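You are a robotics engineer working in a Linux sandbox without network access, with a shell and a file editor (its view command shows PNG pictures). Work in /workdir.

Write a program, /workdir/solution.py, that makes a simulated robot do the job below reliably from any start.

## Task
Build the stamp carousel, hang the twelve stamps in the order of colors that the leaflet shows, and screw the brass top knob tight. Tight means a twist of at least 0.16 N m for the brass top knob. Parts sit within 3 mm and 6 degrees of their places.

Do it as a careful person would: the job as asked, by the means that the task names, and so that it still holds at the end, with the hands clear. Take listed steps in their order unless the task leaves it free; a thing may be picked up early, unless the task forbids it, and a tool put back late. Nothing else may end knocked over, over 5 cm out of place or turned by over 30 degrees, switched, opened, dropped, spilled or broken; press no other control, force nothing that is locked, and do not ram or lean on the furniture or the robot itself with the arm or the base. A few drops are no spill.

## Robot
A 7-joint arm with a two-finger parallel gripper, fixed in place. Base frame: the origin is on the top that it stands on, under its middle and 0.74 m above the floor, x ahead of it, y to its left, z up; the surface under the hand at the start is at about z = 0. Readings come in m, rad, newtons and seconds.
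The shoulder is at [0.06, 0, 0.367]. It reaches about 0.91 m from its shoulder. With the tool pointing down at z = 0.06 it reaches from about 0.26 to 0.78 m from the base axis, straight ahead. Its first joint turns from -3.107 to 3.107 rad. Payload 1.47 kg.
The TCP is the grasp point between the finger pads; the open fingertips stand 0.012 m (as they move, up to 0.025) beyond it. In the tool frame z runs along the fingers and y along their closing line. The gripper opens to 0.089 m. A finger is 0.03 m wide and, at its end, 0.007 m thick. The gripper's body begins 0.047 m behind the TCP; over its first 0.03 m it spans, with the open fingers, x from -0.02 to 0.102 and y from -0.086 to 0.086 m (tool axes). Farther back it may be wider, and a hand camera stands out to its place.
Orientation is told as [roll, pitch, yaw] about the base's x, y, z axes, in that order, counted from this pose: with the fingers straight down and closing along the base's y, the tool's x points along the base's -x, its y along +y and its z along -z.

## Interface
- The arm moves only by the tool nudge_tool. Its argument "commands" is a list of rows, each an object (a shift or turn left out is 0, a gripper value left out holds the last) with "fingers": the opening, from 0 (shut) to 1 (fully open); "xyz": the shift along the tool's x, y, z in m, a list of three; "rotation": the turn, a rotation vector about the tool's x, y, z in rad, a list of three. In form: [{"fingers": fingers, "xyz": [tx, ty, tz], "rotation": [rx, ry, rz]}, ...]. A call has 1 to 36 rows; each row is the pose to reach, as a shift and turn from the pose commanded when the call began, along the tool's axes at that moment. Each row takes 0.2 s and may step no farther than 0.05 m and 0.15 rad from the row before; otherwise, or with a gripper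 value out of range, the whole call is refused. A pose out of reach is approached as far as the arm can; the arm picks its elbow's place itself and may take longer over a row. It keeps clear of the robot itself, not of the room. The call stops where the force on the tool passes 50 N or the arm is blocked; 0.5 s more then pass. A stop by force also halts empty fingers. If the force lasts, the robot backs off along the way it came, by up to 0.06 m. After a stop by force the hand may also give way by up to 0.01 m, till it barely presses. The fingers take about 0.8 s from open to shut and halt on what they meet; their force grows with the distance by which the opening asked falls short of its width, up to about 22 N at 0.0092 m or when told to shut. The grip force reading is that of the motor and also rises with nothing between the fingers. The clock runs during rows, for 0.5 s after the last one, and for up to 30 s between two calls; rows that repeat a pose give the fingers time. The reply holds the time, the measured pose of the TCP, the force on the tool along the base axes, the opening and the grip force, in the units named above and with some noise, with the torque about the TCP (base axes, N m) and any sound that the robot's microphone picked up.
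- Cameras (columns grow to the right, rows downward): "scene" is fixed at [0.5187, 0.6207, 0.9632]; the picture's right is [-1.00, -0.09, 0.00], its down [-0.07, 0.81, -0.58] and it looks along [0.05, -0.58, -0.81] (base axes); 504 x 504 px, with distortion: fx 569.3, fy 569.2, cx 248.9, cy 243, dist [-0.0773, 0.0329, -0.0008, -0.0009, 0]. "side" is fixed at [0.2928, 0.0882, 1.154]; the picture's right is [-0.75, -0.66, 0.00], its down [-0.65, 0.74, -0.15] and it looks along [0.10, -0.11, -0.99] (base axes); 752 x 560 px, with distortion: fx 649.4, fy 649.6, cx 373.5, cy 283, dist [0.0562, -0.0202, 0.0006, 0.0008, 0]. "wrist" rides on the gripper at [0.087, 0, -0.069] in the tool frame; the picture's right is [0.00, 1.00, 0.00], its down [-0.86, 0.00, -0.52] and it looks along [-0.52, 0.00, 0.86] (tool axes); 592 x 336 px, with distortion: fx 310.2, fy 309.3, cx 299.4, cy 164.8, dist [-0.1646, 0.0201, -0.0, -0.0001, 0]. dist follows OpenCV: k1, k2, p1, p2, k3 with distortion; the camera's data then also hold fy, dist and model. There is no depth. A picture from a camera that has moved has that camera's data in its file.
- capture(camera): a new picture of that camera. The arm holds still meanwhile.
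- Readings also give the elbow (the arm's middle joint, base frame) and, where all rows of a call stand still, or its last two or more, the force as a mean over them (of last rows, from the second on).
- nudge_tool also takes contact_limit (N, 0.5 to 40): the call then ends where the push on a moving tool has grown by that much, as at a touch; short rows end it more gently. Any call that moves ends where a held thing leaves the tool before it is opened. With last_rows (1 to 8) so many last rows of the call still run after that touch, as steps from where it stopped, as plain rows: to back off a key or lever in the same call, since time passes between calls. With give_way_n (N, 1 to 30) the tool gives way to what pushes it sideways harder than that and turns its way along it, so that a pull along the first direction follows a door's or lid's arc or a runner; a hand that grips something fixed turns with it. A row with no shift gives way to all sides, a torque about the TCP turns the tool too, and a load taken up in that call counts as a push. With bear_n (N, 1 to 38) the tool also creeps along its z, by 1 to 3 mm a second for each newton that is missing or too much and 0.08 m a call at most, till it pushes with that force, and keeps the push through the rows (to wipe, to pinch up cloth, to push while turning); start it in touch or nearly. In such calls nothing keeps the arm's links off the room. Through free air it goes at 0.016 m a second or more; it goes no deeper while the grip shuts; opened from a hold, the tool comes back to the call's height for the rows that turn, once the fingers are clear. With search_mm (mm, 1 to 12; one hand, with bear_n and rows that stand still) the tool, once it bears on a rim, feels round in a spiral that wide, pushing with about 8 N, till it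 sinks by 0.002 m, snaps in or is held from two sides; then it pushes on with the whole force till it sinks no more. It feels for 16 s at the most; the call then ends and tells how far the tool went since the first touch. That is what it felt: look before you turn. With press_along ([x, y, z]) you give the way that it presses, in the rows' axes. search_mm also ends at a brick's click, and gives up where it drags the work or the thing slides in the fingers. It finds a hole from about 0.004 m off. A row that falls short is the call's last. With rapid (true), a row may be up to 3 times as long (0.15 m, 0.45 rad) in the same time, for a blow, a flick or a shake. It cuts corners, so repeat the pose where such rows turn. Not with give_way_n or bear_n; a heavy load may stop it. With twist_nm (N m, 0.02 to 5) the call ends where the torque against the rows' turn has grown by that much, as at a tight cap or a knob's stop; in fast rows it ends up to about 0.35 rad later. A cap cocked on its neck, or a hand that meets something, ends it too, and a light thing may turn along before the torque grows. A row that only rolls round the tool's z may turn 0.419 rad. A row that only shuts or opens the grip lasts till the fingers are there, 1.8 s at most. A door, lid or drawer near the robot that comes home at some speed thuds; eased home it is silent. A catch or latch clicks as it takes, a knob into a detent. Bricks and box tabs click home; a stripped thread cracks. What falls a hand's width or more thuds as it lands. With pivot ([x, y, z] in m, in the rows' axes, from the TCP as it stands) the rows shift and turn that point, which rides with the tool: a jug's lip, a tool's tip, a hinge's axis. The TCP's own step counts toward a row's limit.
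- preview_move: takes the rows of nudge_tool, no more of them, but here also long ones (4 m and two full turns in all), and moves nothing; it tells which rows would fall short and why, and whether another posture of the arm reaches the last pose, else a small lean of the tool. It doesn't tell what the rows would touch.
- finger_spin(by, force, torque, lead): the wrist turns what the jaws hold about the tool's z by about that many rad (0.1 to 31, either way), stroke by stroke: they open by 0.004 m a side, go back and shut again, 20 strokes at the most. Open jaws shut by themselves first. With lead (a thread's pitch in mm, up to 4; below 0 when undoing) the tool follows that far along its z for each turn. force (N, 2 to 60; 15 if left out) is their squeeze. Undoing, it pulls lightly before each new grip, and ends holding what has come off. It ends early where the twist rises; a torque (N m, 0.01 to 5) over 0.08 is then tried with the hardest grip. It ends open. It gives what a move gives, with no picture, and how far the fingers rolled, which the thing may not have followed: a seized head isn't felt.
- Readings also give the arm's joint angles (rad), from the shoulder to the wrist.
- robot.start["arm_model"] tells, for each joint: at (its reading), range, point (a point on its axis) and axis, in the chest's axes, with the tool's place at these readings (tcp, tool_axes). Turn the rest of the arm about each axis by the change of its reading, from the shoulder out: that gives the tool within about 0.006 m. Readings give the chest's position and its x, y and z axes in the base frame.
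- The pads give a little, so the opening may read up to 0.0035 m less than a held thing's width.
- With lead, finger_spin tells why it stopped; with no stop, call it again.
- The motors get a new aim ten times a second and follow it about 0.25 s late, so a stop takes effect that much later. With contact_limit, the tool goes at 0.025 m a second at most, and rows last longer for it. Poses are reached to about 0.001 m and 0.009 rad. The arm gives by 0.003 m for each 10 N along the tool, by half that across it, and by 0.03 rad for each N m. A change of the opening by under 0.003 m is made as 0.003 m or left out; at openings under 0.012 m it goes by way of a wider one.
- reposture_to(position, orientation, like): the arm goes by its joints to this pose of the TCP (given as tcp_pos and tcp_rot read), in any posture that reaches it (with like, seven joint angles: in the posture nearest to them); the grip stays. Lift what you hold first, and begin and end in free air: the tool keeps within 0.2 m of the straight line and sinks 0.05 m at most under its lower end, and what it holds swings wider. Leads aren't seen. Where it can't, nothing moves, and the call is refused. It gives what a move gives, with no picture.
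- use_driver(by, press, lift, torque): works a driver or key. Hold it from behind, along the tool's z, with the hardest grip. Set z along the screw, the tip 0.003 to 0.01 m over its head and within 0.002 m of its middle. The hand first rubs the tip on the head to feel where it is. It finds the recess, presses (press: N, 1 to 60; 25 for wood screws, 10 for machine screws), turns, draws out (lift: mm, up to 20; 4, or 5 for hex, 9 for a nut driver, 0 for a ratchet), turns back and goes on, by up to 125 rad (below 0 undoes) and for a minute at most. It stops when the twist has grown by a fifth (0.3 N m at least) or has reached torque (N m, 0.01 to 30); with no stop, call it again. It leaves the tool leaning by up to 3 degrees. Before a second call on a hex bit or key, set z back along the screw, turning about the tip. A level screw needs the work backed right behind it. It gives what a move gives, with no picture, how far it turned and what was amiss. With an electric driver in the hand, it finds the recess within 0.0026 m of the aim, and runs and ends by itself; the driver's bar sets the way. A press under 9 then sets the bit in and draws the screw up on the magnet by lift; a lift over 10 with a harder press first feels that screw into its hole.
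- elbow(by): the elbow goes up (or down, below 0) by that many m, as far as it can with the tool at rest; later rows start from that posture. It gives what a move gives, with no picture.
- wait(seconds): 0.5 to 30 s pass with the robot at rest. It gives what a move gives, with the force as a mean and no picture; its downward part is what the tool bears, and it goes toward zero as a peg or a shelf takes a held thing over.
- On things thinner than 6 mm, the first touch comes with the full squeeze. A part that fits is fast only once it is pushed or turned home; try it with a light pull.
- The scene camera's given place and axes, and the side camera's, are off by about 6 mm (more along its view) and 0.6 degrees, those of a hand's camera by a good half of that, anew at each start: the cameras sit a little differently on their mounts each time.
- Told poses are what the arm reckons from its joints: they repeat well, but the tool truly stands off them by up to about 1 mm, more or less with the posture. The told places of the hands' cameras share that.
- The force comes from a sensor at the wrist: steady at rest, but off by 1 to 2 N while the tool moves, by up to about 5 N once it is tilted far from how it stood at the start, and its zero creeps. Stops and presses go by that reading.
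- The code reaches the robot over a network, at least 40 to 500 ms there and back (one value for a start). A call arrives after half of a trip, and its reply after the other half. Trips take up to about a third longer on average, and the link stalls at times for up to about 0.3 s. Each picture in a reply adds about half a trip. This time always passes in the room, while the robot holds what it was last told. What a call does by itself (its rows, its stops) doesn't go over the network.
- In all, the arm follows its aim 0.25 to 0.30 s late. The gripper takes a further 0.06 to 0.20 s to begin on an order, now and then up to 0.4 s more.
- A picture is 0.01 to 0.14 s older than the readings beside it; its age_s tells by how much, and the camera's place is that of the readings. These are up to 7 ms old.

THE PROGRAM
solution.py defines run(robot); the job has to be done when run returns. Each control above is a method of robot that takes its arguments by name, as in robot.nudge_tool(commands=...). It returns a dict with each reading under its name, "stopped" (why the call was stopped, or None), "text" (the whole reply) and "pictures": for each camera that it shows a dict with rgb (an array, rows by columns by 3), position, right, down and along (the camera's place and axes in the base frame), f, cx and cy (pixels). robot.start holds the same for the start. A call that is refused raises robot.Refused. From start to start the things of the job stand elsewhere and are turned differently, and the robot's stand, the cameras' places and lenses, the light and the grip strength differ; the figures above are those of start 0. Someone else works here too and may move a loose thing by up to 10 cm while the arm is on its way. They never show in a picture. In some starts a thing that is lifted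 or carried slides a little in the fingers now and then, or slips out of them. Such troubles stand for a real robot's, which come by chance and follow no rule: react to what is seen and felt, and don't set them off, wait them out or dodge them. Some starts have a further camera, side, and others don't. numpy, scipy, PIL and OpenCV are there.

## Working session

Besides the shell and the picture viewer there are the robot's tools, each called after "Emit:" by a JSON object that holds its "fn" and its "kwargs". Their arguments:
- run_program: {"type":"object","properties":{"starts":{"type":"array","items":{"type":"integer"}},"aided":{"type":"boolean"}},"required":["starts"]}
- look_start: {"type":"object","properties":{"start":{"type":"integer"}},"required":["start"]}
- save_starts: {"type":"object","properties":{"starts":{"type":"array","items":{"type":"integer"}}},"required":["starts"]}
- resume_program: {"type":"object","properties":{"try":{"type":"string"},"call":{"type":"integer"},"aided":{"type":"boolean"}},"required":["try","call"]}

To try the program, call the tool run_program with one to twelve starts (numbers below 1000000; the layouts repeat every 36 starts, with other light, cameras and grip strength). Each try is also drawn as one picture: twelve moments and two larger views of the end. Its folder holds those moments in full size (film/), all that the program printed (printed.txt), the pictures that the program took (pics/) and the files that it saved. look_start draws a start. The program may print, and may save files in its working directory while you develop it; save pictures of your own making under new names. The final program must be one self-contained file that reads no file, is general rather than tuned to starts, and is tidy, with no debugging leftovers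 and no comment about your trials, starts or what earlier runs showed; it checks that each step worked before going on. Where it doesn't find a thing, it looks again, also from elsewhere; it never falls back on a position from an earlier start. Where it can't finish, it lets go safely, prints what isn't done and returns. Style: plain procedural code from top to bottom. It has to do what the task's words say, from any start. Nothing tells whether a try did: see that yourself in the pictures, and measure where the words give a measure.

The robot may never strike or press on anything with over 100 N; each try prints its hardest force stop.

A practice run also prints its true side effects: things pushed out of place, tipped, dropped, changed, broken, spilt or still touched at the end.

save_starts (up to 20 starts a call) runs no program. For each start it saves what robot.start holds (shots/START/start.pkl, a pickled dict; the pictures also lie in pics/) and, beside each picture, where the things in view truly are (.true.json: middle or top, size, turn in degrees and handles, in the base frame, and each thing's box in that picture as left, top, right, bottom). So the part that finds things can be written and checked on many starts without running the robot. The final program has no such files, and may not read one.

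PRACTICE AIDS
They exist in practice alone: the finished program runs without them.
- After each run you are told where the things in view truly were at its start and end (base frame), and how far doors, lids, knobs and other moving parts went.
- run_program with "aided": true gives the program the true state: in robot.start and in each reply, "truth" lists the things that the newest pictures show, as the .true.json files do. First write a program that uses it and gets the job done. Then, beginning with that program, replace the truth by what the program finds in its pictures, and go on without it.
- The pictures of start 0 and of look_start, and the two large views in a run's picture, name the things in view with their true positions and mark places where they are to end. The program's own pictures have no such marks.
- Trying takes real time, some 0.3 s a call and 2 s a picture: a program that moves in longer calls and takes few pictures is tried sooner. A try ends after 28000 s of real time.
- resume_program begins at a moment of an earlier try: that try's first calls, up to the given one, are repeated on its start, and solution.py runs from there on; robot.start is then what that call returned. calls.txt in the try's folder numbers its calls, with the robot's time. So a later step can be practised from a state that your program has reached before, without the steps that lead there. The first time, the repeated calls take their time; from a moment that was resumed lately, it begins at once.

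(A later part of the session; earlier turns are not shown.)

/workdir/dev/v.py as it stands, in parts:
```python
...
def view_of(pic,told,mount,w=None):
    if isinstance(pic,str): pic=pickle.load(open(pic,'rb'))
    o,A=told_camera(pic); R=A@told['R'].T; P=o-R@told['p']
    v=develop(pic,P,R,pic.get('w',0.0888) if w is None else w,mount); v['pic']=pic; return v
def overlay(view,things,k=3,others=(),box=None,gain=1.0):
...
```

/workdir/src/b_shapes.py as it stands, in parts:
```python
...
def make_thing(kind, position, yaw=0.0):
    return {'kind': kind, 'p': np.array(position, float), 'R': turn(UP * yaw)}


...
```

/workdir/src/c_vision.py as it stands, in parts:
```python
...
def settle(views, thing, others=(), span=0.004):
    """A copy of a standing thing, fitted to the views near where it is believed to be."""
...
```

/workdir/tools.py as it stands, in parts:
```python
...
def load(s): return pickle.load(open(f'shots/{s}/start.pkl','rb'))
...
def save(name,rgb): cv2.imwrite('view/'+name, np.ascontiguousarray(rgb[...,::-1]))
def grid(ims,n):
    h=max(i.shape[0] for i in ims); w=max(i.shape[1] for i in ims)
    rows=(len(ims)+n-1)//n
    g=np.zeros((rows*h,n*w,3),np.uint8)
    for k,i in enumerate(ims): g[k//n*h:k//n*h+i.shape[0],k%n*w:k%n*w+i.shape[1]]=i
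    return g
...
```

```bash
cd /workdir && cat src/e_motion.py dev/dbg.py dev/v.py dev/show.py dev/e2.py
```

```text
# ---------------------------------------------------------------- moving the arm

TOOL_DOWN = np.diag([-1.0, 1.0, -1.0])
ARM_AXIS = np.array([0.06, 0.0, 0.0])
FULL_OPENING = 0.089
state = {}


def posture(yaw, lean=0.0):
    """Tool axes with the hand camera looking towards the yaw; a lean swings the fingers that way."""
    return turn(UP * yaw) @ turn([0, -lean, 0]) @ TOOL_DOWN


def azimuth(point):
    return np.arctan2(point[1] - ARM_AXIS[1], point[0] - ARM_AXIS[0])


def radius_of(point):
    return np.linalg.norm((point - ARM_AXIS)[:2])


def note(reply):
    state['reply'] = reply
    state['p'] = np.array(reply['tcp_pos'], float)
    state['R'] = Rotation.from_euler('xyz', reply['tcp_rot']).as_matrix() @ TOOL_DOWN
    return reply


def to_arm(p, R):
    """A tool pose as azimuth, radius, height, roll against the arm's plane, and two tilts."""
    local = turn(-UP * azimuth(p)) @ R
    hinge = np.cross(-UP, local[:, 2])
    tilt = hinge * np.arccos(np.clip(-local[2, 2], -1, 1)) / (np.linalg.norm(hinge) + 1e-12)
    level = turn(-tilt) @ local
    roll = np.arctan2(-level[1, 0], -level[0, 0]) % (2 * np.pi) - 2 * np.pi
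    return np.array([azimuth(p), radius_of(p), p[2], roll, tilt[0], tilt[1]])


def from_arm(c):
    return (ARM_AXIS + c[1] * heading(c[0]) + c[2] * UP,
            turn(UP * c[0]) @ turn([c[4], c[5], 0]) @ posture(c[3]))


def here_in_arm():
    """The present pose in arm terms, with the roll counted on the side where the last joint is."""
    c = to_arm(state['p'], state['R'])
    by_joint = -np.pi - state['reply']['joint angles'][6]
    c[3] = by_joint + wrap(c[3] - by_joint)
    return c


def rows_for(poses, opening=None):
    rows = [{'xyz': [float(v) for v in state['R'].T @ (p - state['p'])],
             'rotation': [float(v) for v in Rotation.from_matrix(state['R'].T @ R).as_rotvec()]} for p, R in poses]
    if opening is not None:
        for row in rows:
            row['fingers'] = float(np.clip(opening / FULL_OPENING, 0, 1))
    return rows


def follow(robot, poses, opening=None, **options):
    """Goes through poses that lie at most a row apart; tells why it stopped early, if it did."""
    for first in range(0, len(poses), 36):
        rows = rows_for(poses[first:first + 36], opening)
        if note(robot.nudge_tool(commands=rows, **options))['stopped']:
            return state['reply']['stopped']
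    return None


def spaced(curve, step, angle_step):
    """Poses along a curve (a function of 0 to 1), close enough for rows, with a gentle start and end."""
    probe = [curve(s) for s in np.linspace(0, 1, 21)]
    cost = [max(np.linalg.norm(b[0] - a[0]) / step, Rotation.from_matrix(a[1].T @ b[1]).magnitude() / angle_step, 1e-6)
            for a, b in zip(probe, probe[1:])]
    ends = np.r_[0, np.cumsum(cost)]
    count = int(np.ceil(ends[-1]))
    strides = np.r_[0.5, np.ones(count - 1), 0.5] if count > 2 else np.ones(count)
    return [curve(s) for s in np.interp(np.cumsum(strides) / strides.sum() * ends[-1], ends, np.linspace(0, 1, 21))]


def straight(start, end, step=0.03):
    spin = Rotation.from_matrix(end[1] @ start[1].T).as_rotvec()
    return spaced(lambda s: (start[0] + s * (end[0] - start[0]), turn(s * spin) @ start[1]), step, 0.13)


def arc(start, end):
    return spaced(lambda s: from_arm(start + s * (end - start)), 0.042, 0.135)


def line(robot, p, R=None, opening=None, step=0.03, **options):
    """Moves the tool along a straight line."""
    goal = np.array(p, float), state['R'] if R is None else R
    return follow(robot, straight((state['p'], state['R']), goal, step), opening, **options)


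def swing(robot, p, R, opening=None):
    """Moves the tool round the arm's axis, rolling it the way that the last joint allows."""
    return follow(robot, arc(here_in_arm(), to_arm(np.array(p, float), R)), opening)


def set_fingers(robot, opening):
    return note(robot.nudge_tool(commands=[{'fingers': float(np.clip(opening / FULL_OPENING, 0, 1))}]))['gripper_width']


def start_up(robot):
    """Notes the first readings and where the hand camera is told to sit on the tool."""
    note(robot.start)
    place, axes = told_camera(robot.start['pictures']['wrist'])
    state['told'] = {'p': state['R'].T @ (place - state['p']), 'R': state['R'].T @ axes}
    state['mount'] = dict(state['told'], slack=10)


def look(robot):
    """Takes a picture with the hand camera."""
    picture = robot.capture(camera='wrist')['pictures']['wrist']
    place, axes = told_camera(picture)
    tool_R = axes @ state['told']['R'].T
    return develop(picture, place - tool_R @ state['told']['p'], tool_R, state['reply']['gripper_width'], state['mount'])


def aimed(target, yaw, slant, distance, beyond=0.0):
    """The tool pose whose camera looks at a target towards the yaw, slanted from the vertical, from a distance.

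    With beyond, the picture's middle lies by that angle past the target, which keeps it clear of the fingers."""
    R = posture(yaw, slant + beyond - np.arccos(state['told']['R'][2, 2]))
    place = target + distance * (np.cos(slant) * UP - np.sin(slant) * heading(yaw))
    return place - R @ state['told']['p'], R

# ---- debugging wrapper (development only)
import pickle as _pk
np.set_printoptions(precision=4,suppress=True,linewidth=220)
D=np.radians
class Spy:
    def __init__(s,r): s.r=r; s.start=r.start; s.Refused=r.Refused; s.n=0; s.k=0; s.truth=r.start.get('truth')
    def __getattr__(s,name):
        f=getattr(s.r,name)
        def g(**kw):
            r=f(**kw); s.n+=1
            if r.get('truth') is not None: s.truth=r['truth']
            if name=='capture':
                for c,p in r['pictures'].items():
                    p=dict(p); p['w']=state['reply']['gripper_width']; p['truth']=r.get('truth'); p['tag']=state.get('tag',''); p['n']=s.n; p['mount']=dict(state.get('mount',{})); p['told']=state.get('told'); p['camera']=c
                    s.k+=1; _pk.dump(p,open('v%03d.pkl'%s.k,'wb')); print('   [%d] picture v%03d %s %s'%(s.n,s.k,c,p['tag']))
            elif name=='preview_move': print('   [%d] preview'%s.n,r['text'].replace('\n',' | ')[:300])
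            else:
                ex=[l for l in r['text'].split('\n') if l.split(':')[0] not in ('time','tcp_pos','tcp_rot','contact_force','moment','gripper_width','gripper_force','joint angles','elbow','chest position','chest axes',"joints allow a turn about the tool's z of")]
                print('   [%d] %s%s t%.0f'%(s.n,name[:5],len(kw.get('commands',[])),r['time']),r['tcp_pos'],r['tcp_rot'],'F',r['contact_force'],'M',r['moment'],'w',r['gripper_width'],r['gripper_force'],'q',np.round(r['joint angles'],2).tolist(),*ex)
            return r
        return g
def true_of(robot,name): return [t for t in robot.truth if t['name']==name]
import sys,pickle,glob; sys.path.insert(0,'/workdir')
import tools as TL
for f in sorted(glob.glob('/workdir/src/[a-d]_*.py')): exec(compile(open(f).read(),f,'exec'))
np.set_printoptions(precision=4,suppress=True,linewidth=200)
R0=np.diag([-1.,1,-1])
def mount_of(s):
    d=TL.load(s); o,A=told_camera(d['pictures']['wrist']); R=Rotation.from_euler('xyz',d['tcp_rot']).as_matrix()@R0
    return dict(p=R.T@(o-d['tcp_pos']),R=R.T@A,slack=10)
def view_of(pic,told,mount,w=None):
    if isinstance(pic,str): pic=pickle.load(open(pic,'rb'))
    o,A=told_camera(pic); R=A@told['R'].T; P=o-R@told['p']
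    v=develop(pic,P,R,pic.get('w',0.0888) if w is None else w,mount); v['pic']=pic; return v
def overlay(view,things,k=3,others=(),box=None,gain=1.0):
    im=cv2.resize(np.clip(view['rgb']*gain,0,255).astype(np.uint8),None,fx=k,fy=k,interpolation=cv2.INTER_CUBIC)
    e=cv2.morphologyEx(cv2.resize(view['free'].astype(np.uint8),None,fx=k,fy=k,interpolation=cv2.INTER_NEAREST),cv2.MORPH_GRADIENT,np.ones((2,2),np.uint8))>0
    im[e]=(0,255,255)
    allp=[]
    for t in things:
        pts,n=outline(view,t,others); px=project(view,pts); ok=is_free(view,px); px=px[ok]; allp.append(px)
        for u in px: cv2.circle(im,tuple(np.round((u+.5)*k-.5).astype(int)),0 if k<3 else 1,(0,255,0),-1)
    if box=='auto':
        a=np.vstack(allp); 
        if len(a)==0: return im[:10,:10]
        lo=np.maximum(a.min(0)-12,0); hi=a.max(0)+12; box=(*lo.astype(int),*hi.astype(int))
    if box is not None: im=im[box[1]*k:box[3]*k,box[0]*k:box[2]*k]
    return im
XY=np.array([.02,.02,0,0,0,0]); XYA=np.array([.02,.02,0,0,0,.2]); MF=np.array([.003,.003,.004,.006,.006,.006])
import sys; sys.path.insert(0,'/workdir')
from tools import *
run=glob.glob('runs/%s*'%sys.argv[1])[0]; ims=[]
ids=[]
for a in sys.argv[2].split(','):
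    ids+= list(range(int(a.split('-')[0]),int(a.split('-')[1])+1)) if '-' in a else [int(a)]
k=float(sys.argv[4]) if len(sys.argv)>4 else 1
for i in ids:
    p=pickle.load(open(f'{run}/v{i:03d}.pkl','rb')); im=cv2.resize(p['rgb'],None,fx=k,fy=k,interpolation=cv2.INTER_AREA if k<1 else cv2.INTER_CUBIC); cv2.putText(im,f"{i} {p['tag']}",(5,15),0,.5,(0,255,0)); ims.append(im)
save('a.png',grid(ims,int(sys.argv[3]) if len(sys.argv)>3 else 3))
def thread(robot,axis,R,G,bottom,seat):
    # G: tool point on the part's axis, 'bottom' below it
    def at(z): return np.array([axis[0],axis[1],z+bottom])-R@G
    swing(robot,at(0.229+0.05),R); line(robot,at(0.229+0.02),R); look(robot); line(robot,at(0.229+0.005),R,step=0.008)
    s=line(robot,at(max(seat-0.003,0.229-0.02)),R,step=0.004,contact_limit=5)
    if s and seat<0.21:
        look(robot)
        note(robot.nudge_tool(commands=[{}],bear_n=8,search_mm=4,press_along=list(map(float,state['R'].T@-UP))))
    if seat<0.21: line(robot,[*state['p'][:2],at(seat-0.004)[2]],step=0.005,contact_limit=5)
    print('seated at',(state['p']+state['R']@G)[2]-bottom,'expected',seat); look(robot)
def run(robot):
    robot=Spy(robot)
    note(robot.start) if 'tcp_pos' in robot.start else note(robot.wait(seconds=.5))
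    state['told']={'p': np.array([ 0.0872, -0.001 , -0.0695]), 'R': nearest_rotation([[ 0.0021, -0.8558, -0.5173],[ 1.    ,  0.0021,  0.0006],[ 0.0006, -0.5173,  0.8558]])}
    state['mount']=dict(p=state['told']['p']+[-0.0025,0.0009,0.0045],R=state['told']['R']@turn([0.0008,0.0039,0.0095]),slack=6)
    line(robot,state['p']+[0,0,0.06])
    note(robot.reposture_to(position=state['reply']['tcp_pos'],orientation=state['reply']['tcp_rot'],like=[0.1,-0.2,0,2.3,0,1.0,-1.5]))
    rod=np.array([.442,-.0038,0]); stand=make_thing('stand',rod)
    def see_rod():
        state['tag']='rod'; vs=[]
        for yaw in (-60,-130):
            swing(robot,*aimed(rod+[0,0,.21],D(yaw),D(55),0.2,0.25),opening=0.089); vs.append(look(robot))
        s=settle(vs,stand); print('rod',s['p'],s['match']); return s['p']
    def pick(kind,xy,yaw,lean,G,h,opening):
        state['tag']='pick '+kind; t=make_thing(kind,[*xy,.004]); R=posture(yaw,lean); G=np.array(G)
        line(robot,[*state['p'][:2],0.3]); swing(robot,t['p']+[0,0,h+.27]-R@G,R,opening=opening); line(robot,t['p']+[0,0,h+.075]-R@G,R); v=look(robot)
        t=settle([v],t); print(kind,t['p'],t['match'],np.degrees(yaw_of(t)))
        line(robot,t['p']+[0,0,h+.015]-R@G,R); line(robot,t['p']+[0,0,h]-R@G,R,step=0.005,contact_limit=4); set_fingers(robot,0); look(robot)
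        G=state['R'].T@(t['p']+[0,0,h]-state['p']); print('G',G); G[1]=0
        line(robot,state['p']+[0,0,0.03],step=0.01); line(robot,state['p']+[0,0,0.25]); state['tag']='thread '+kind
        return G
    def leave(yaw,opening):
        set_fingers(robot,opening); line(robot,state['p']-0.05*heading(yaw)+[0,0,0.03]); look(robot); line(robot,[*state['p'][:2],0.32])
    rod=see_rod()
    G=pick('long sleeve',(.172,-.1437),D(-135.8),D(35),[-.003,0,.008],.036,.04)
    thread(robot,rod,posture(D(-90),D(35)),G,.036,.092); leave(D(-90),.04)
    G=pick('small rack',(.572,.203),D(-40),D(28),[.006,0,.025],.009,.048)
    thread(robot,rod,posture(D(-90),D(28)),G,.009,.142); leave(D(-90),.048)
    G=pick('short sleeve',(.6656,.2858),D(-10),D(10),[0,0,.024],.010,.04)
    thread(robot,rod,posture(D(-90),D(10)),G,.010,.162); set_fingers(robot,.03); line(robot,state['p']+[0,0,.13]); look(robot)
    G=pick('dish',(.6383,.0604),D(-60),D(0),[0,0,.024],.011,.036)
    thread(robot,rod,posture(D(-90),D(0)),G,.011,.188); set_fingers(robot,.03); line(robot,state['p']+[0,0,.11]); look(robot)
    G=pick('knob',(.7266,.3216),D(5),D(15),[0,0,.024],.007,.048)
    R=posture(D(-60),D(15)); X=np.array([.572,.203,.004])
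    swing(robot,X+[0,0,.06]-R@G,R); line(robot,X+[0,0,.014]-R@G,R); line(robot,X+[0,0,.003]-R@G,R,step=.004,contact_limit=3); set_fingers(robot,.045); line(robot,state['p']+[0,0,.06])
    G=pick('knob',X[:2],D(-60),D(0),[0,0,.024],.005,.048)
    rod2=rod
    thread(robot,rod,posture(D(-150),D(0)),G,.005,.22); state['tag']='screw'
    for k in range(5):
        r=note(robot.finger_spin(by=20,force=15,torque=0.22,lead=1.25)); look(robot)
        if r['stopped']: break
    line(robot,state['p']+[0,0,.08]); look(robot)
```

```bash
cd /workdir && cat tools.py && cat runs/008_start0/printed.txt | cut -c1-260 | head -120
```

```text
import pickle, json, glob, numpy as np, cv2
def load(s): return pickle.load(open(f'shots/{s}/start.pkl','rb'))
def truth(s):
    out=[]
    for f in glob.glob(f'shots/{s}/pics/*.true.json'):
        for t in json.load(open(f))['things']:
            if not any(o['name']==t['name'] and np.allclose(o['centre'],t['centre'],atol=2e-3) for o in out): out.append(t)
    return out
def save(name,rgb): cv2.imwrite('view/'+name, np.ascontiguousarray(rgb[...,::-1]))
def grid(ims,n):
    h=max(i.shape[0] for i in ims); w=max(i.shape[1] for i in ims)
    rows=(len(ims)+n-1)//n
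    g=np.zeros((rows*h,n*w,3),np.uint8)
    for k,i in enumerate(ims): g[k//n*h:k//n*h+i.shape[0],k%n*w:k%n*w+i.shape[1]]=i
    return g
def K(p): return np.array([[p['f'],0,p['cx']],[0,p.get('fy',p['f']),p['cy']],[0,0,1.]])
def Rc(p):
    R=np.array([p['right'],p['down'],p['along']],float); u,_,v=np.linalg.svd(R); return u@v
def ray(p,uv):
    n=cv2.undistortPointsIter(np.array(uv,float).reshape(-1,1,2),K(p),np.array(p['dist'],float),None,None,(3,50,1e-9)).reshape(-1,2)
    d=np.c_[n,np.ones(len(n))]@Rc(p); return d/np.linalg.norm(d,axis=1)[:,None]
def proj(p,X):
    c=(np.array(X,float).reshape(-1,3)-p['position'])@Rc(p).T
    return cv2.projectPoints(c,np.zeros(3),np.zeros(3),K(p),np.array(p['dist'],float))[0].reshape(-1,2)
def onz(p,uv,z):
    d=ray(p,uv); o=np.array(p['position']); return o+d*((z-o[2])/d[:,2])[:,None]
def tri(obs):
    A=np.zeros((3,3));b=np.zeros(3)
    for p,uv in obs:
        d=ray(p,uv)[0];M=np.eye(3)-np.outer(d,d);A+=M;b+=M@np.array(p['position'])
    return np.linalg.solve(A,b)
def loadpic(base):
    p=json.load(open(base+'.json')); p={k:(np.array(v) if isinstance(v,list) else v) for k,v in p.items()}
    p['rgb']=cv2.imread(base+'.png')[...,::-1].copy(); return p
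def zoom(rgb,box,k): 
    x0,y0,x1,y1=box; return cv2.resize(rgb[y0:y1,x0:x1],None,fx=k,fy=k,interpolation=cv2.INTER_CUBIC)
def rotz(a): c,s=np.cos(a),np.sin(a); return np.array([[c,-s,0],[s,c,0],[0,0,1.]])
def trayframe(T):
    g={t['name']:np.array(t['centre']) for t in T}
    o=(g['brown stamp']+g['purple stamp'])/2; o[2]=0
    ex=(g['pink stamp']-g['blue stamp'])+(g['red stamp']-g['green stamp']); a=np.arctan2(ex[1],ex[0])
    return o,a
def warp(p,o,ex,ey,w,h):
    u,v=np.meshgrid(np.arange(w),np.arange(h))
    X=o+u.reshape(-1,1)*ex+v.reshape(-1,1)*ey
    uv=proj(p,X).reshape(h,w,2).astype(np.float32)
    return cv2.remap(p['rgb'],uv[...,0],uv[...,1],cv2.INTER_CUBIC)
def top(p,c,z,half,res):
    n=int(2*half/res)
    return warp(p,np.array([c[0]+half,c[1]+half,z]),np.array([0,-res,0]),np.array([-res,0,0]),n,n)
def ticks(im,res,step=0.01):
    im=im.copy();n=im.shape[0];m=im.shape[1]
    for k in np.arange(-30,31):
        x=int(round(m/2+k*step/res)); y=int(round(n/2+k*step/res))
        col=(255,0,0) if k==0 else (0,255,0)
        if 0<=x<m: im[::6,x]=col
        if 0<=y<n: im[y,::6]=col
    return im
def side(p,c,z0,z1,half,res):
    d=np.array([c[0],c[1],0])-np.array([*p['position'][:2],0]);d/=np.linalg.norm(d)
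    e=np.array([d[1],-d[0],0])
    return warp(p,np.array([c[0],c[1],z1])-e*half,e*res,np.array([0,0,-res]),int(2*half/res),int((z1-z0)/res))
   [1] nudge2 t333 [0.4409, 0.0359, 0.3349] [-0.004, -0.011, -1.565] F [0.4, -0.3, -0.2] M [0.05, 0.06, 0.01] w 0.0888 0.0 q [2.35, 0.43, -2.35, 2.31, 0.32, 1.17, -1.76]
   [2] repos0 t337 [0.4404, 0.0363, 0.3345] [-0.005, -0.012, -1.562] F [0.0, -0.2, 0.0] M [0.03, 0.01, 0.02] w 0.0888 0.0 q [0.1, -0.29, 0.0, 2.32, -0.01, 1.12, -1.47]
   [3] nudge8 t340 [0.4178, 0.0416, 0.3245] [0.002, -0.661, -1.053] F [0.0, -0.2, -0.4] M [-0.02, -0.02, 0.02] w 0.0888 0.0 q [0.13, -0.44, 0.32, 2.58, -0.63, 1.01, -1.32]
   [4] picture v001 wrist rod
   [5] nudge11 t343 [0.4754, 0.0357, 0.3244] [0.009, -0.667, -2.269] F [-0.3, 0.1, 0.2] M [0.01, -0.04, 0.03] w 0.0888 0.2 q [0.03, 0.28, 0.3, 1.74, -0.41, 1.72, -0.47]
   [6] picture v002 wrist rod
rod [ 0.4364 -0.0095  0.    ] 0.58305
   [7] nudge1 t344 [0.4756, 0.0357, 0.3] [0.009, -0.667, -2.271] F [-0.2, 0.0, -0.1] M [-0.01, -0.01, 0.01] w 0.0888 0.2 q [0.03, 0.3, 0.3, 1.78, -0.41, 1.67, -0.44]
   [8] nudge10 t346 [0.1768, -0.1381, 0.3148] [-0.002, -0.612, -2.367] F [0.0, 0.0, 0.0] M [0.0, 0.0, 0.01] w 0.04 0.0 q [-0.23, -0.9, 0.05, 2.83, -0.46, 1.58, -0.9]
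   [9] nudge8 t349 [0.1772, -0.1384, 0.1195] [-0.002, -0.611, -2.375] F [0.1, 0.0, 0.3] M [0.0, -0.01, 0.01] w 0.04 0.0 q [-0.39, -0.21, 0.03, 3.04, -0.81, 0.78, -0.4]
   [10] picture v003 wrist pick long sleeve
long sleeve [ 0.1721 -0.1436  0.004 ] 0.77378106 0.0
   [11] nudge2 t350 [0.1773, -0.1395, 0.0602] [0.002, -0.609, -2.368] F [0.1, 0.3, 0.1] M [-0.03, 0.01, 0.02] w 0.04 0.1 q [-0.44, 0.18, 0.0, 2.94, -1.18, 0.62, -0.04]
   [12] nudge5 t351 [0.1773, -0.1382, 0.0455] [0.002, -0.609, -2.368] F [0.2, -0.1, -0.3] M [0.0, 0.05, -0.01] w 0.04 0.1 q [-0.44, 0.26, -0.01, 2.9, -1.26, 0.6, 0.05]
   [13] nudge1 t353 [0.1763, -0.1383, 0.0454] [-0.004, -0.614, -2.365] F [0.0, 0.1, 0.2] M [0.0, -0.01, 0.01] w 0.02 21.9 q [-0.44, 0.27, -0.01, 2.9, -1.25, 0.6, 0.04] mean force: [-0.05, 0.06, 0.02]
   [14] picture v004 wrist pick long sleeve
G [-0.0024  0.0008  0.0083]
   [15] nudge4 t354 [0.1768, -0.1378, 0.0748] [-0.005, -0.614, -2.365] F [-0.3, 0.1, -0.6] M [-0.04, -0.01, 0.03] w 0.02 21.7 q [-0.44, 0.09, 0.02, 2.97, -1.08, 0.65, -0.14]
   [16] nudge10 t357 [0.1761, -0.1376, 0.3253] [-0.002, -0.611, -2.374] F [0.1, -0.1, -0.5] M [-0.01, 0.04, 0.0] w 0.02 22.1 q [-0.25, -0.91, 0.06, 2.8, -0.45, 1.61, -0.92]
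   [17] nudge9 t360 [0.436, -0.0029, 0.3196] [0.004, -0.613, -1.571] F [0.0, -0.2, -0.1] M [0.02, -0.01, 0.01] w 0.02 22.0 q [0.03, -0.19, 0.28, 2.33, -0.56, 1.25, -1.02]
   [18] nudge1 t361 [0.4361, -0.0022, 0.2908] [-0.003, -0.612, -1.568] F [0.3, -0.2, -0.3] M [0.01, 0.03, -0.01] w 0.02 21.4 q [0.02, -0.14, 0.28, 2.36, -0.59, 1.19, -0.97]
   [19] picture v005 wrist thread long sleeve
   [20] nudge2 t363 [0.4363, -0.0029, 0.2752] [-0.005, -0.612, -1.566] F [-0.1, -0.2, -0.1] M [0.02, -0.01, 0.02] w 0.02 22.1 q [0.02, -0.12, 0.28, 2.38, -0.61, 1.15, -0.94]
   [21] nudge8 t365 [0.4369, -0.0026, 0.2707] [-0.005, -0.612, -1.566] F [-0.1, 0.0, 0.5] M [0.03, 0.01, 0.0] w 0.02 21.5 q [0.02, -0.1, 0.28, 2.38, -0.61, 1.14, -0.93] stopped in row 4: the force on the tool changed by as much as was asked; the commanded pose
   [22] picture v006 wrist thread long sleeve
   [23] nudge1 t380 [0.4421, 0.0033, 0.1911] [0.009, -0.606, -1.574] F [0.0, -0.3, -0.3] M [0.04, 0.0, 0.01] w 0.02 22.0 q [0.02, 0.09, 0.27, 2.42, -0.75, 0.98, -0.74] mean force: [-0.07, -0.14, 3.76] the tool went since the first touch: [0.0053, 0.0057, -0.07
   [24] nudge14 t384 [0.4424, 0.0036, 0.1333] [0.009, -0.607, -1.574] F [-0.3, -0.3, 0.7] M [0.03, 0.05, 0.0] w 0.02 21.7 q [0.03, 0.25, 0.24, 2.41, -0.88, 0.89, -0.59] stopped in row 14: the force on the tool changed by as much as was asked; the commanded pos
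seated at 0.0918560224078653 expected 0.092
   [25] picture v007 wrist thread long sleeve
   [26] nudge1 t385 [0.4424, 0.0036, 0.1333] [0.009, -0.607, -1.574] F [0.0, -0.1, -0.1] M [0.0, 0.01, 0.02] w 0.04 0.1 q [0.03, 0.25, 0.24, 2.41, -0.88, 0.89, -0.59] mean force: [-0.03, -0.28, -0.05]
   [27] nudge2 t386 [0.4423, 0.054, 0.1636] [0.007, -0.606, -1.574] F [0.1, -0.3, -0.3] M [0.0, 0.01, 0.01] w 0.04 0.0 q [0.1, 0.22, 0.31, 2.34, -0.75, 1.01, -0.61]
   [28] picture v008 wrist thread long sleeve
   [29] nudge7 t388 [0.4424, 0.0531, 0.3201] [0.007, -0.604, -1.575] F [0.0, -0.2, -0.6] M [-0.03, -0.01, 0.0] w 0.04 0.1 q [0.1, -0.1, 0.33, 2.22, -0.53, 1.33, -0.92]
   [30] nudge1 t389 [0.4421, 0.0537, 0.2996] [0.005, -0.606, -1.574] F [-0.4, -0.2, -0.4] M [-0.02, -0.05, 0.04] w 0.04 0.1 q [0.1, -0.07, 0.34, 2.25, -0.55, 1.28, -0.89]
   [31] nudge8 t391 [0.5683, 0.2073, 0.3084] [-0.002, -0.487, -0.696] F [-0.1, -0.2, -0.2] M [0.01, -0.03, 0.03] w 0.048 0.0 q [0.17, 0.19, 0.4, 1.96, -0.67, 0.96, -1.51]
   [32] nudge8 t394 [0.5673, 0.2072, 0.1133] [0.007, -0.489, -0.703] F [0.4, 0.0, -0.2] M [0.0, 0.05, -0.01] w 0.048 0.1 q [0.26, 0.56, 0.25, 2.01, -1.07, 0.67, -1.08]
   [33] picture v009 wrist pick small rack
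small rack [0.5719 0.2034 0.004 ] 0.92896426 30.66137401293921
   [34] nudge4 t395 [0.5669, 0.207, 0.053] [0.0, -0.494, -0.701] F [-0.1, -0.2, -0.3] M [0.01, -0.01, 0.03] w 0.048 0.1 q [0.31, 0.71, 0.19, 1.95, -1.19, 0.62, -0.95]
   [35] nudge5 t397 [0.5672, 0.2082, 0.0378] [-0.007, -0.487, -0.691] F [-0.1, -0.2, -0.1] M [0.02, -0.01, 0.03] w 0.048 0.1 q [0.32, 0.75, 0.18, 1.93, -1.2, 0.61, -0.94]
   [36] nudge1 t398 [0.5671, 0.2082, 0.0378] [-0.007, -0.487, -0.691] F [0.2, -0.3, -0.4] M [0.09, -0.04, 0.01] w 0.0276 21.8 q [0.32, 0.75, 0.18, 1.93, -1.2, 0.61, -0.94] mean force: [-0.1, -0.35, -0.15]
   [37] picture v010 wrist pick small rack
G [ 0.0057 -0.0004  0.0251]
   [38] nudge5 t400 [0.5667, 0.2075, 0.0673] [-0.007, -0.485, -0.691] F [0.2, -0.3, -2.2] M [0.02, 0.02, 0.01] w 0.0276 22.5 q [0.3, 0.68, 0.21, 1.97, -1.15, 0.63, -1.0]
   [39] nudge10 t402 [0.5662, 0.2072, 0.3177] [-0.007, -0.485, -0.691] F [0.0, -0.6, -2.3] M [0.05, -0.02, 0.05] w 0.0276 21.7 q [0.17, 0.18, 0.4, 1.95, -0.65, 0.98, -1.53]
   [40] nudge8 t405 [0.4357, -0.0033, 0.3111] [-0.001, -0.482, -1.574] F [0.2, 0.1, -2.2] M [-0.04, 0.05, -0.01] w 0.0276 21.7 q [0.01, -0.22, 0.23, 2.36, -0.46, 1.16, -1.12]
   [41] nudge1 t406 [0.4369, -0.002, 0.283] [0.0, -0.49, -1.567] F [0.0, -0.4, -2.3] M [0.04, 0.0, 0.02] w 0.0276 21.1 q [0.0, -0.18, 0.24, 2.4, -0.49, 1.09, -1.07]
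   [42] picture v011 wrist thread small rack
   [43] nudge2 t407 [0.4365, -0.0027, 0.2678] [0.0, -0.49, -1.567] F [0.2, -0.2, -1.8] M [0.02, 0.03, -0.01] w 0.0276 22.1 q [0.0, -0.15, 0.24, 2.42, -0.51, 1.05, -1.04]
   [44] nudge8 t408 [0.4372, -0.003, 0.2625] [-0.002, -0.489, -1.576] F [-0.1, -0.4, -2.1] M [0.02, -0.01, 0.02] w 0.0272 21.7 q [0.0, -0.14, 0.24, 2.42, -0.52, 1.04, -1.03] stopped in row 4: the force on the tool changed by as much as was asked; the commanded
   [45] picture v012 wrist thread small rack
   [46] nudge1 t425 [0.4419, 0.0042, 0.1825] [0.007, -0.478, -1.574] F [-0.1, -0.3, -1.8] M [0.04, 0.0, 0.02] w 0.0272 22.2 q [-0.0, 0.06, 0.23, 2.46, -0.66, 0.85, -0.85] mean force: [0.05, -0.17, 2.15] the tool went since the first touch: [0.0044, 0.0069, -0.
   [47] nudge4 t426 [0.4425, 0.0038, 0.1756] [0.007, -0.478, -1.574] F [0.3, -0.3, -1.2] M [0.04, 0.04, -0.02] w 0.0272 21.8 q [-0.0, 0.08, 0.22, 2.46, -0.68, 0.84, -0.83] stopped in row 4: the force on the tool changed by as much as was asked; the commanded p
seated at 0.14173771626938445 expected 0.142
   [48] picture v013 wrist thread small rack
   [49] nudge1 t428 [0.4424, 0.0039, 0.1756] [0.007, -0.478, -1.574] F [0.3, -0.2, -0.2] M [0.01, 0.03, -0.01] w 0.0476 0.1 q [-0.0, 0.08, 0.22, 2.46, -0.68, 0.84, -0.83] mean force: [0.16, -0.36, -0.54]
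   [50] nudge2 t428 [0.4428, 0.0543, 0.2051] [0.009, -0.478, -1.574] F [0.2, -0.3, -0.6] M [-0.01, 0.03, 0.0] w 0.0476 0.1 q [0.07, 0.05, 0.3, 2.39, -0.57, 0.97, -0.82]
   [51] picture v014 wrist thread small rack
   [52] nudge5 t430 [0.4427, 0.0546, 0.3207] [0.007, -0.477, -1.574] F [-0.1, -0.3, -0.4] M [0.01, 0.0, 0.01] w 0.0476 0.0 q [0.08, -0.16, 0.29, 2.25, -0.42, 1.24, -1.02]
   [53] nudge1 t431 [0.443, 0.0551, 0.2992] [0.007, -0.478, -1.574] F [0.3, -0.3, -0.2] M [0.02, 0.03, 0.0] w 0.0476 0.0 q [0.08, -0.13, 0.3, 2.28, -0.44, 1.19, -0.99]
   [54] nudge12 t434 [0.6622, 0.2852, 0.3076] [-0.002, -0.171, -0.181] F [-0.2, -0.2, -0.1] M [0.03, -0.04, 0.01] w 0.0396 0.0 q [0.17, 0.64, 0.45, 1.29, -0.41, 1.15, -2.29]
   [55] nudge8 t436 [0.6624, 0.287, 0.1118] [-0.002, -0.176, -0.174] F [0.4, 0.0, -0.3] M [0.0, 0.05, 0.01] w 0.0396 0.1 q [0.2, 0.89, 0.35, 1.45, -0.55, 0.76, -2.16]
   [56] picture v015 wrist pick short sleeve
short sleeve [0.6639 0.2864 0.004 ] 0.98427635 0.0
   [57] nudge2 t438 [0.66, 0.286, 0.0531] [-0.003, -0.176, -0.174] F [0.1, -0.1, -0.2] M [0.01, 0.02, 0.02] w 0.0396 0.0 q [0.23, 1.0, 0.31, 1.43, -0.6, 0.67, -2.13]
   [58] nudge5 t439 [0.6597, 0.2873, 0.0378] [0.007, -0.174, -0.176] F [0.4, -0.3, -0.2] M [0.04, 0.05, 0.03] w 0.0396 0.0 q [0.23, 1.03, 0.31, 1.42, -0.6, 0.65, -2.12]
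   [59] nudge1 t441 [0.6597, 0.2873, 0.0379] [0.007, -0.174, -0.176] F [0.4, -0.4, 0.0] M [0.05, 0.07, 0.03] w 0.0196 21.9 q [0.23, 1.03, 0.31, 1.42, -0.6, 0.65, -2.12] mean force: [0.25, -0.32, -0.13]
   [60] picture v016 wrist pick short sleeve
G [-0.0001 -0.0003  0.0243]
   [61] nudge4 t442 [0.6593, 0.2874, 0.0672] [0.007, -0.173, -0.176] F [0.2, 0.0, -0.8] M [-0.01, 0.0, 0.01] w 0.0196 21.6 q [0.22, 0.97, 0.33, 1.44, -0.59, 0.68, -2.13]
   [62] nudge10 t445 [0.659, 0.2882, 0.3178] [0.007, -0.174, -0.176] F [0.2, 0.0, -0.5] M [-0.01, 0.03, 0.0] w 0.0196 22.2 q [0.16, 0.63, 0.48, 1.29, -0.42, 1.16, -2.29]
   [63] nudge12 t448 [0.4375, -0.0062, 0.3129] [-0.001, -0.176, -1.569] F [0.0, -0.2, -0.2] M [0.02, 0.01, 0.0] w 0.0196 22.1 q [-0.19, -0.29, 0.25, 2.38, -0.12, 1.06, -1.46]
   [64] nudge2 t449 [0.4364, -0.0046, 0.2834] [0.002, -0.176, -1.569] F [0.2, -0.3, -0.4] M [0.02, 0.02, 0.01] w 0.0196 21.9 q [-0.19, -0.26, 0.26, 2.44, -0.13, 0.96, -1.44]
   [65] picture v017 wrist thread short sleeve
   [66] nudge2 t450 [0.436, -0.0058, 0.2675] [0.002, -0.176, -1.569] F [-0.4, -0.2, -0.5] M [0.0, -0.05, 0.01] w 0.0196 21.9 q [-0.19, -0.24, 0.26, 2.47, -0.15, 0.92, -1.42]
   [67] nudge8 t452 [0.4362, -0.0057, 0.2633] [0.003, -0.176, -1.569] F [0.2, -0.2, 0.3] M [0.03, 0.08, -0.01] w 0.0196 21.7 q [-0.19, -0.23, 0.26, 2.48, -0.15, 0.9, -1.42] stopped in row 4: the force on the tool changed by as much as was asked; the commanded 
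   [68] picture v018 wrist thread short sleeve
   [69] nudge1 t457 [0.4357, -0.0085, 0.2545] [0.007, -0.175, -1.576] F [0.5, -0.3, 0.4] M [0.02, 0.03, 0.0] w 0.0196 21.8 q [-0.19, -0.22, 0.25, 2.49, -0.16, 0.87, -1.41] mean force: [-0.98, -0.48, 6.38] the tool went since the first touch: [-0.0017, -0.0027,
   [70] nudge14 t458 [0.4363, -0.0089, 0.249] [0.007, -0.175, -1.574] F [0.4, -0.3, 0.1] M [0.01, 0.02, 0.01] w 0.0196 22.2 q [-0.19, -0.21, 0.25, 2.5, -0.17, 0.85, -1.4] stopped in row 4: the force on the tool changed by as much as was asked; the commanded po
seated at 0.2151065115967093 expected 0.162
   [71] picture v019 wrist thread short sleeve
   [72] nudge1 t459 [0.4352, -0.008, 0.2491] [0.007, -0.175, -1.574] F [0.3, -0.2, -0.4] M [0.03, 0.05, 0.0] w 0.0296 0.1 q [-0.19, -0.21, 0.25, 2.5, -0.16, 0.85, -1.4] mean force: [0.5, -0.31, -0.37] heard: thud
   [73] nudge6 t461 [0.4353, -0.0078, 0.379] [0.007, -0.175, -1.574] F [0.1, -0.2, -0.3] M [0.02, 0.03, 0.01] w 0.0296 0.0 q [-0.16, -0.35, 0.21, 2.25, -0.11, 1.24, -1.5]
   [74] picture v020 wrist thread short sleeve
   [75] nudge4 t463 [0.4354, -0.0082, 0.2998] [0.007, -0.175, -1.576] F [0.0, -0.2, 0.0] M [0.02, 0.01, 0.01] w 0.0296 0.1 q [-0.16, -0.29, 0.22, 2.42, -0.13, 1.01, -1.44]
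   [76] nudge7 t465 [0.6389, 0.061, 0.309] [-0.002, 0.002, -1.051] F [0.1, 0.0, -0.6] M [0.0, 0.02, 0.01] w 0.0356 0.1 q [-0.1, 0.4, 0.25, 1.57, -0.1, 1.18, -1.92]
   [77] nudge8 t467 [0.6382, 0.0594, 0.1139] [0.002, 0.0, -1.042] F [0.5, -0.2, 0.0] M [0.02, 0.08, 0.01] w 0.0356 0.1 q [-0.08, 0.67, 0.21, 1.76, -0.19, 0.73, -1.87]
   [78] picture v021 wrist pick dish
dish [0.6382 0.061  0.004 ] 0.541335 0.0
   [79] nudge2 t468 [0.6385, 0.0619, 0.0542] [-0.002, 0.002, -1.049] F [0.6, -0.2, -0.2] M [0.01, 0.09, 0.0] w 0.0356 0.1 q [-0.06, 0.8, 0.18, 1.73, -0.22, 0.63, -1.84]
   [80] nudge5 t470 [0.6377, 0.0606, 0.0391] [-0.002, 0.001, -1.051] F [0.5, 0.1, -0.1] M [-0.01, 0.08, 0.01] w 0.0356 0.0 q [-0.06, 0.84, 0.18, 1.72, -0.23, 0.61, -1.84]
   [81] nudge1 t471 [0.6377, 0.0608, 0.0393] [-0.002, 0.001, -1.042] F [0.3, 0.2, 0.0] M [0.01, 0.02, 0.0] w 0.018 22.0 q [-0.06, 0.83, 0.18, 1.72, -0.23, 0.6, -1.85] mean force: [0.23, 0.02, 0.0]
   [82] picture v022 wrist pick dish
G [-0.      0.0006  0.0243]
   [83] nudge5 t473 [0.6378, 0.0603, 0.0686] [-0.002, 0.001, -1.042] F [0.1, -0.2, -0.9] M [0.03, 0.01, 0.0] w 0.018 21.7 q [-0.07, 0.77, 0.19, 1.74, -0.22, 0.65, -1.86]
   [84] nudge10 t476 [0.6364, 0.0609, 0.3188] [-0.002, 0.001, -1.042] F [0.1, -0.1, -1.2] M [0.01, 0.03, 0.0] w 0.018 22.1 q [-0.13, 0.39, 0.28, 1.57, -0.11, 1.2, -1.92]
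   [85] nudge7 t478 [0.436, -0.0093, 0.3134] [0.007, 0.0, -1.578] F [0.3, -0.3, -0.8] M [0.05, 0.06, 0.0] w 0.018 21.7 q [-0.23, -0.31, 0.19, 2.39, 0.07, 1.05, -1.64]
   [86] nudge1 t478 [0.4365, -0.0084, 0.2842] [-0.003, -0.002, -1.567] F [0.2, -0.3, -1.0] M [0.06, 0.03, 0.01] w 0.018 21.8 q [-0.22, -0.26, 0.2, 2.44, 0.06, 0.96, -1.64]
   [87] picture v023 wrist thread dish
   [88] nudge2 t480 [0.4366, -0.0096, 0.2695] [-0.003, -0.002, -1.567] F [0.0, -0.2, -0.6] M [0.02, 0.0, 0.01] w 0.018 21.8 q [-0.22, -0.24, 0.19, 2.46, 0.06, 0.92, -1.64]
   [89] nudge8 t481 [0.4372, -0.0103, 0.2646] [-0.002, -0.002, -1.567] F [0.3, 0.1, 0.2] M [0.05, 0.06, 0.02] w 0.018 21.7 q [-0.22, -0.23, 0.19, 2.47, 0.05, 0.9, -1.64] stopped in row 4: the force on the tool changed by as much as was asked; the commanded pos
   [90] picture v024 wrist thread dish
   [91] nudge1 t496 [0.4422, -0.0023, 0.1964] [0.009, -0.019, -1.574] F [-0.3, -0.1, 0.4] M [0.04, 0.04, 0.0] w 0.018 21.8 q [-0.21, -0.08, 0.21, 2.55, -0.0, 0.66, -1.56] mean force: [-0.09, -0.34, 4.49] the tool went since the first touch: [0.0043, 0.0074, -0
   [92] nudge6 t498 [0.4423, -0.0023, 0.2191] [0.009, -0.019, -1.574] F [-0.3, 0.0, -1.0] M [0.02, -0.02, 0.01] w 0.018 22.0 q [-0.2, -0.13, 0.21, 2.52, 0.01, 0.74, -1.57]
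seated at 0.18380747550954646 expected 0.188
   [93] picture v025 wrist thread dish
   [94] nudge1 t500 [0.4423, -0.0023, 0.219] [0.011, -0.019, -1.574] F [0.1, -0.3, -0.4] M [0.04, 0.02, 0.01] w 0.03 0.1 q [-0.2, -0.13, 0.21, 2.52, 0.01, 0.74, -1.57] mean force: [0.09, -0.12, -0.64]
   [95] nudge5 t501 [0.4422, -0.0019, 0.3287] [0.011, -0.019, -1.574] F [0.4, -0.2, -0.7] M [0.03, 0.07, -0.01] w 0.03 0.0 q [-0.19, -0.3, 0.18, 2.35, 0.04, 1.09, -1.6]
   [96] picture v026 wrist thread dish
   [97] nudge1 t502 [0.4426, -0.0021, 0.3007] [0.009, -0.019, -1.574] F [0.4, -0.3, -0.2] M [0.04, 0.06, 0.0] w 0.03 0.1 q [-0.18, -0.27, 0.18, 2.4, 0.04, 1.0, -1.6]
   [98] nudge14 t506 [0.7203, 0.3208, 0.3045] [0.002, -0.265, 0.087] F [0.3, -0.2, -0.3] M [0.03, 0.03, 0.02] w 0.048 0.0 q [0.28, 0.85, 0.39, 0.98, -0.44, 1.13, -2.58]
   [99] nudge8 t508 [0.7204, 0.3204, 0.1094] [0.0, -0.262, 0.087] F [0.3, -0.2, -0.3] M [0.03, 0.03, 0.02] w 0.048 0.1 q [0.28, 1.07, 0.32, 1.14, -0.54, 0.76, -2.47]
   [100] picture v027 wrist pick knob
knob [0.7239 0.322  0.004 ] 0.89788014 0.0
   [101] nudge4 t510 [0.717, 0.3212, 0.0481] [0.0, -0.26, 0.087] F [0.6, -0.4, -0.1] M [0.04, 0.07, 0.02] w 0.048 0.1 q [0.3, 1.19, 0.29, 1.1, -0.56, 0.68, -2.44]
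   [102] nudge4 t511 [0.7176, 0.3218, 0.0347] [0.0, -0.26, 0.087] F [-0.1, -0.2, -0.1] M [0.02, -0.02, 0.02] w 0.048 0.1 q [0.3, 1.23, 0.29, 1.07, -0.56, 0.67, -2.45]
   [103] nudge1 t513 [0.7176, 0.3218, 0.0347] [0.0, -0.26, 0.087] F [0.2, -0.3, -0.4] M [0.03, -0.01, 0.03] w 0.028 21.2 q [0.3, 1.23, 0.29, 1.08, -0.56, 0.67, -2.44] mean force: [0.09, -0.26, -0.19]
   [104] picture v028 wrist pick knob
G [ 0.     -0.0003  0.0245]
   [105] nudge5 t515 [0.7169, 0.3218, 0.0643] [0.0, -0.26, 0.087] F [0.1, -0.3, -1.3] M [0.05, 0.01, 0.01] w 0.028 21.7 q [0.29, 1.16, 0.3, 1.12, -0.56, 0.7, -2.45]
```

```bash
cd /workdir && cat > dev/t4.py <<'E'
exec(open('/workdir/dev/v.py').read())
vs=[]
for i in (1,2):
    p=pickle.load(open(f'runs/008_start0/v{i:03d}.pkl','rb')); vs.append(view_of(p,p['told'],p['mount']))
st=make_thing('stand',[.442,-.0038,0])
s=settle(vs,st); print(s['p'],s['match'])
ims=[overlay(v,[t],2) for t in (st,s) for v in vs]
TL.save('a.png',TL.grid([i[:,300:1300] for i in ims],2))
E
python dev/t4.py
```

```text
[ 0.4364 -0.0095  0.    ] 0.58305
```

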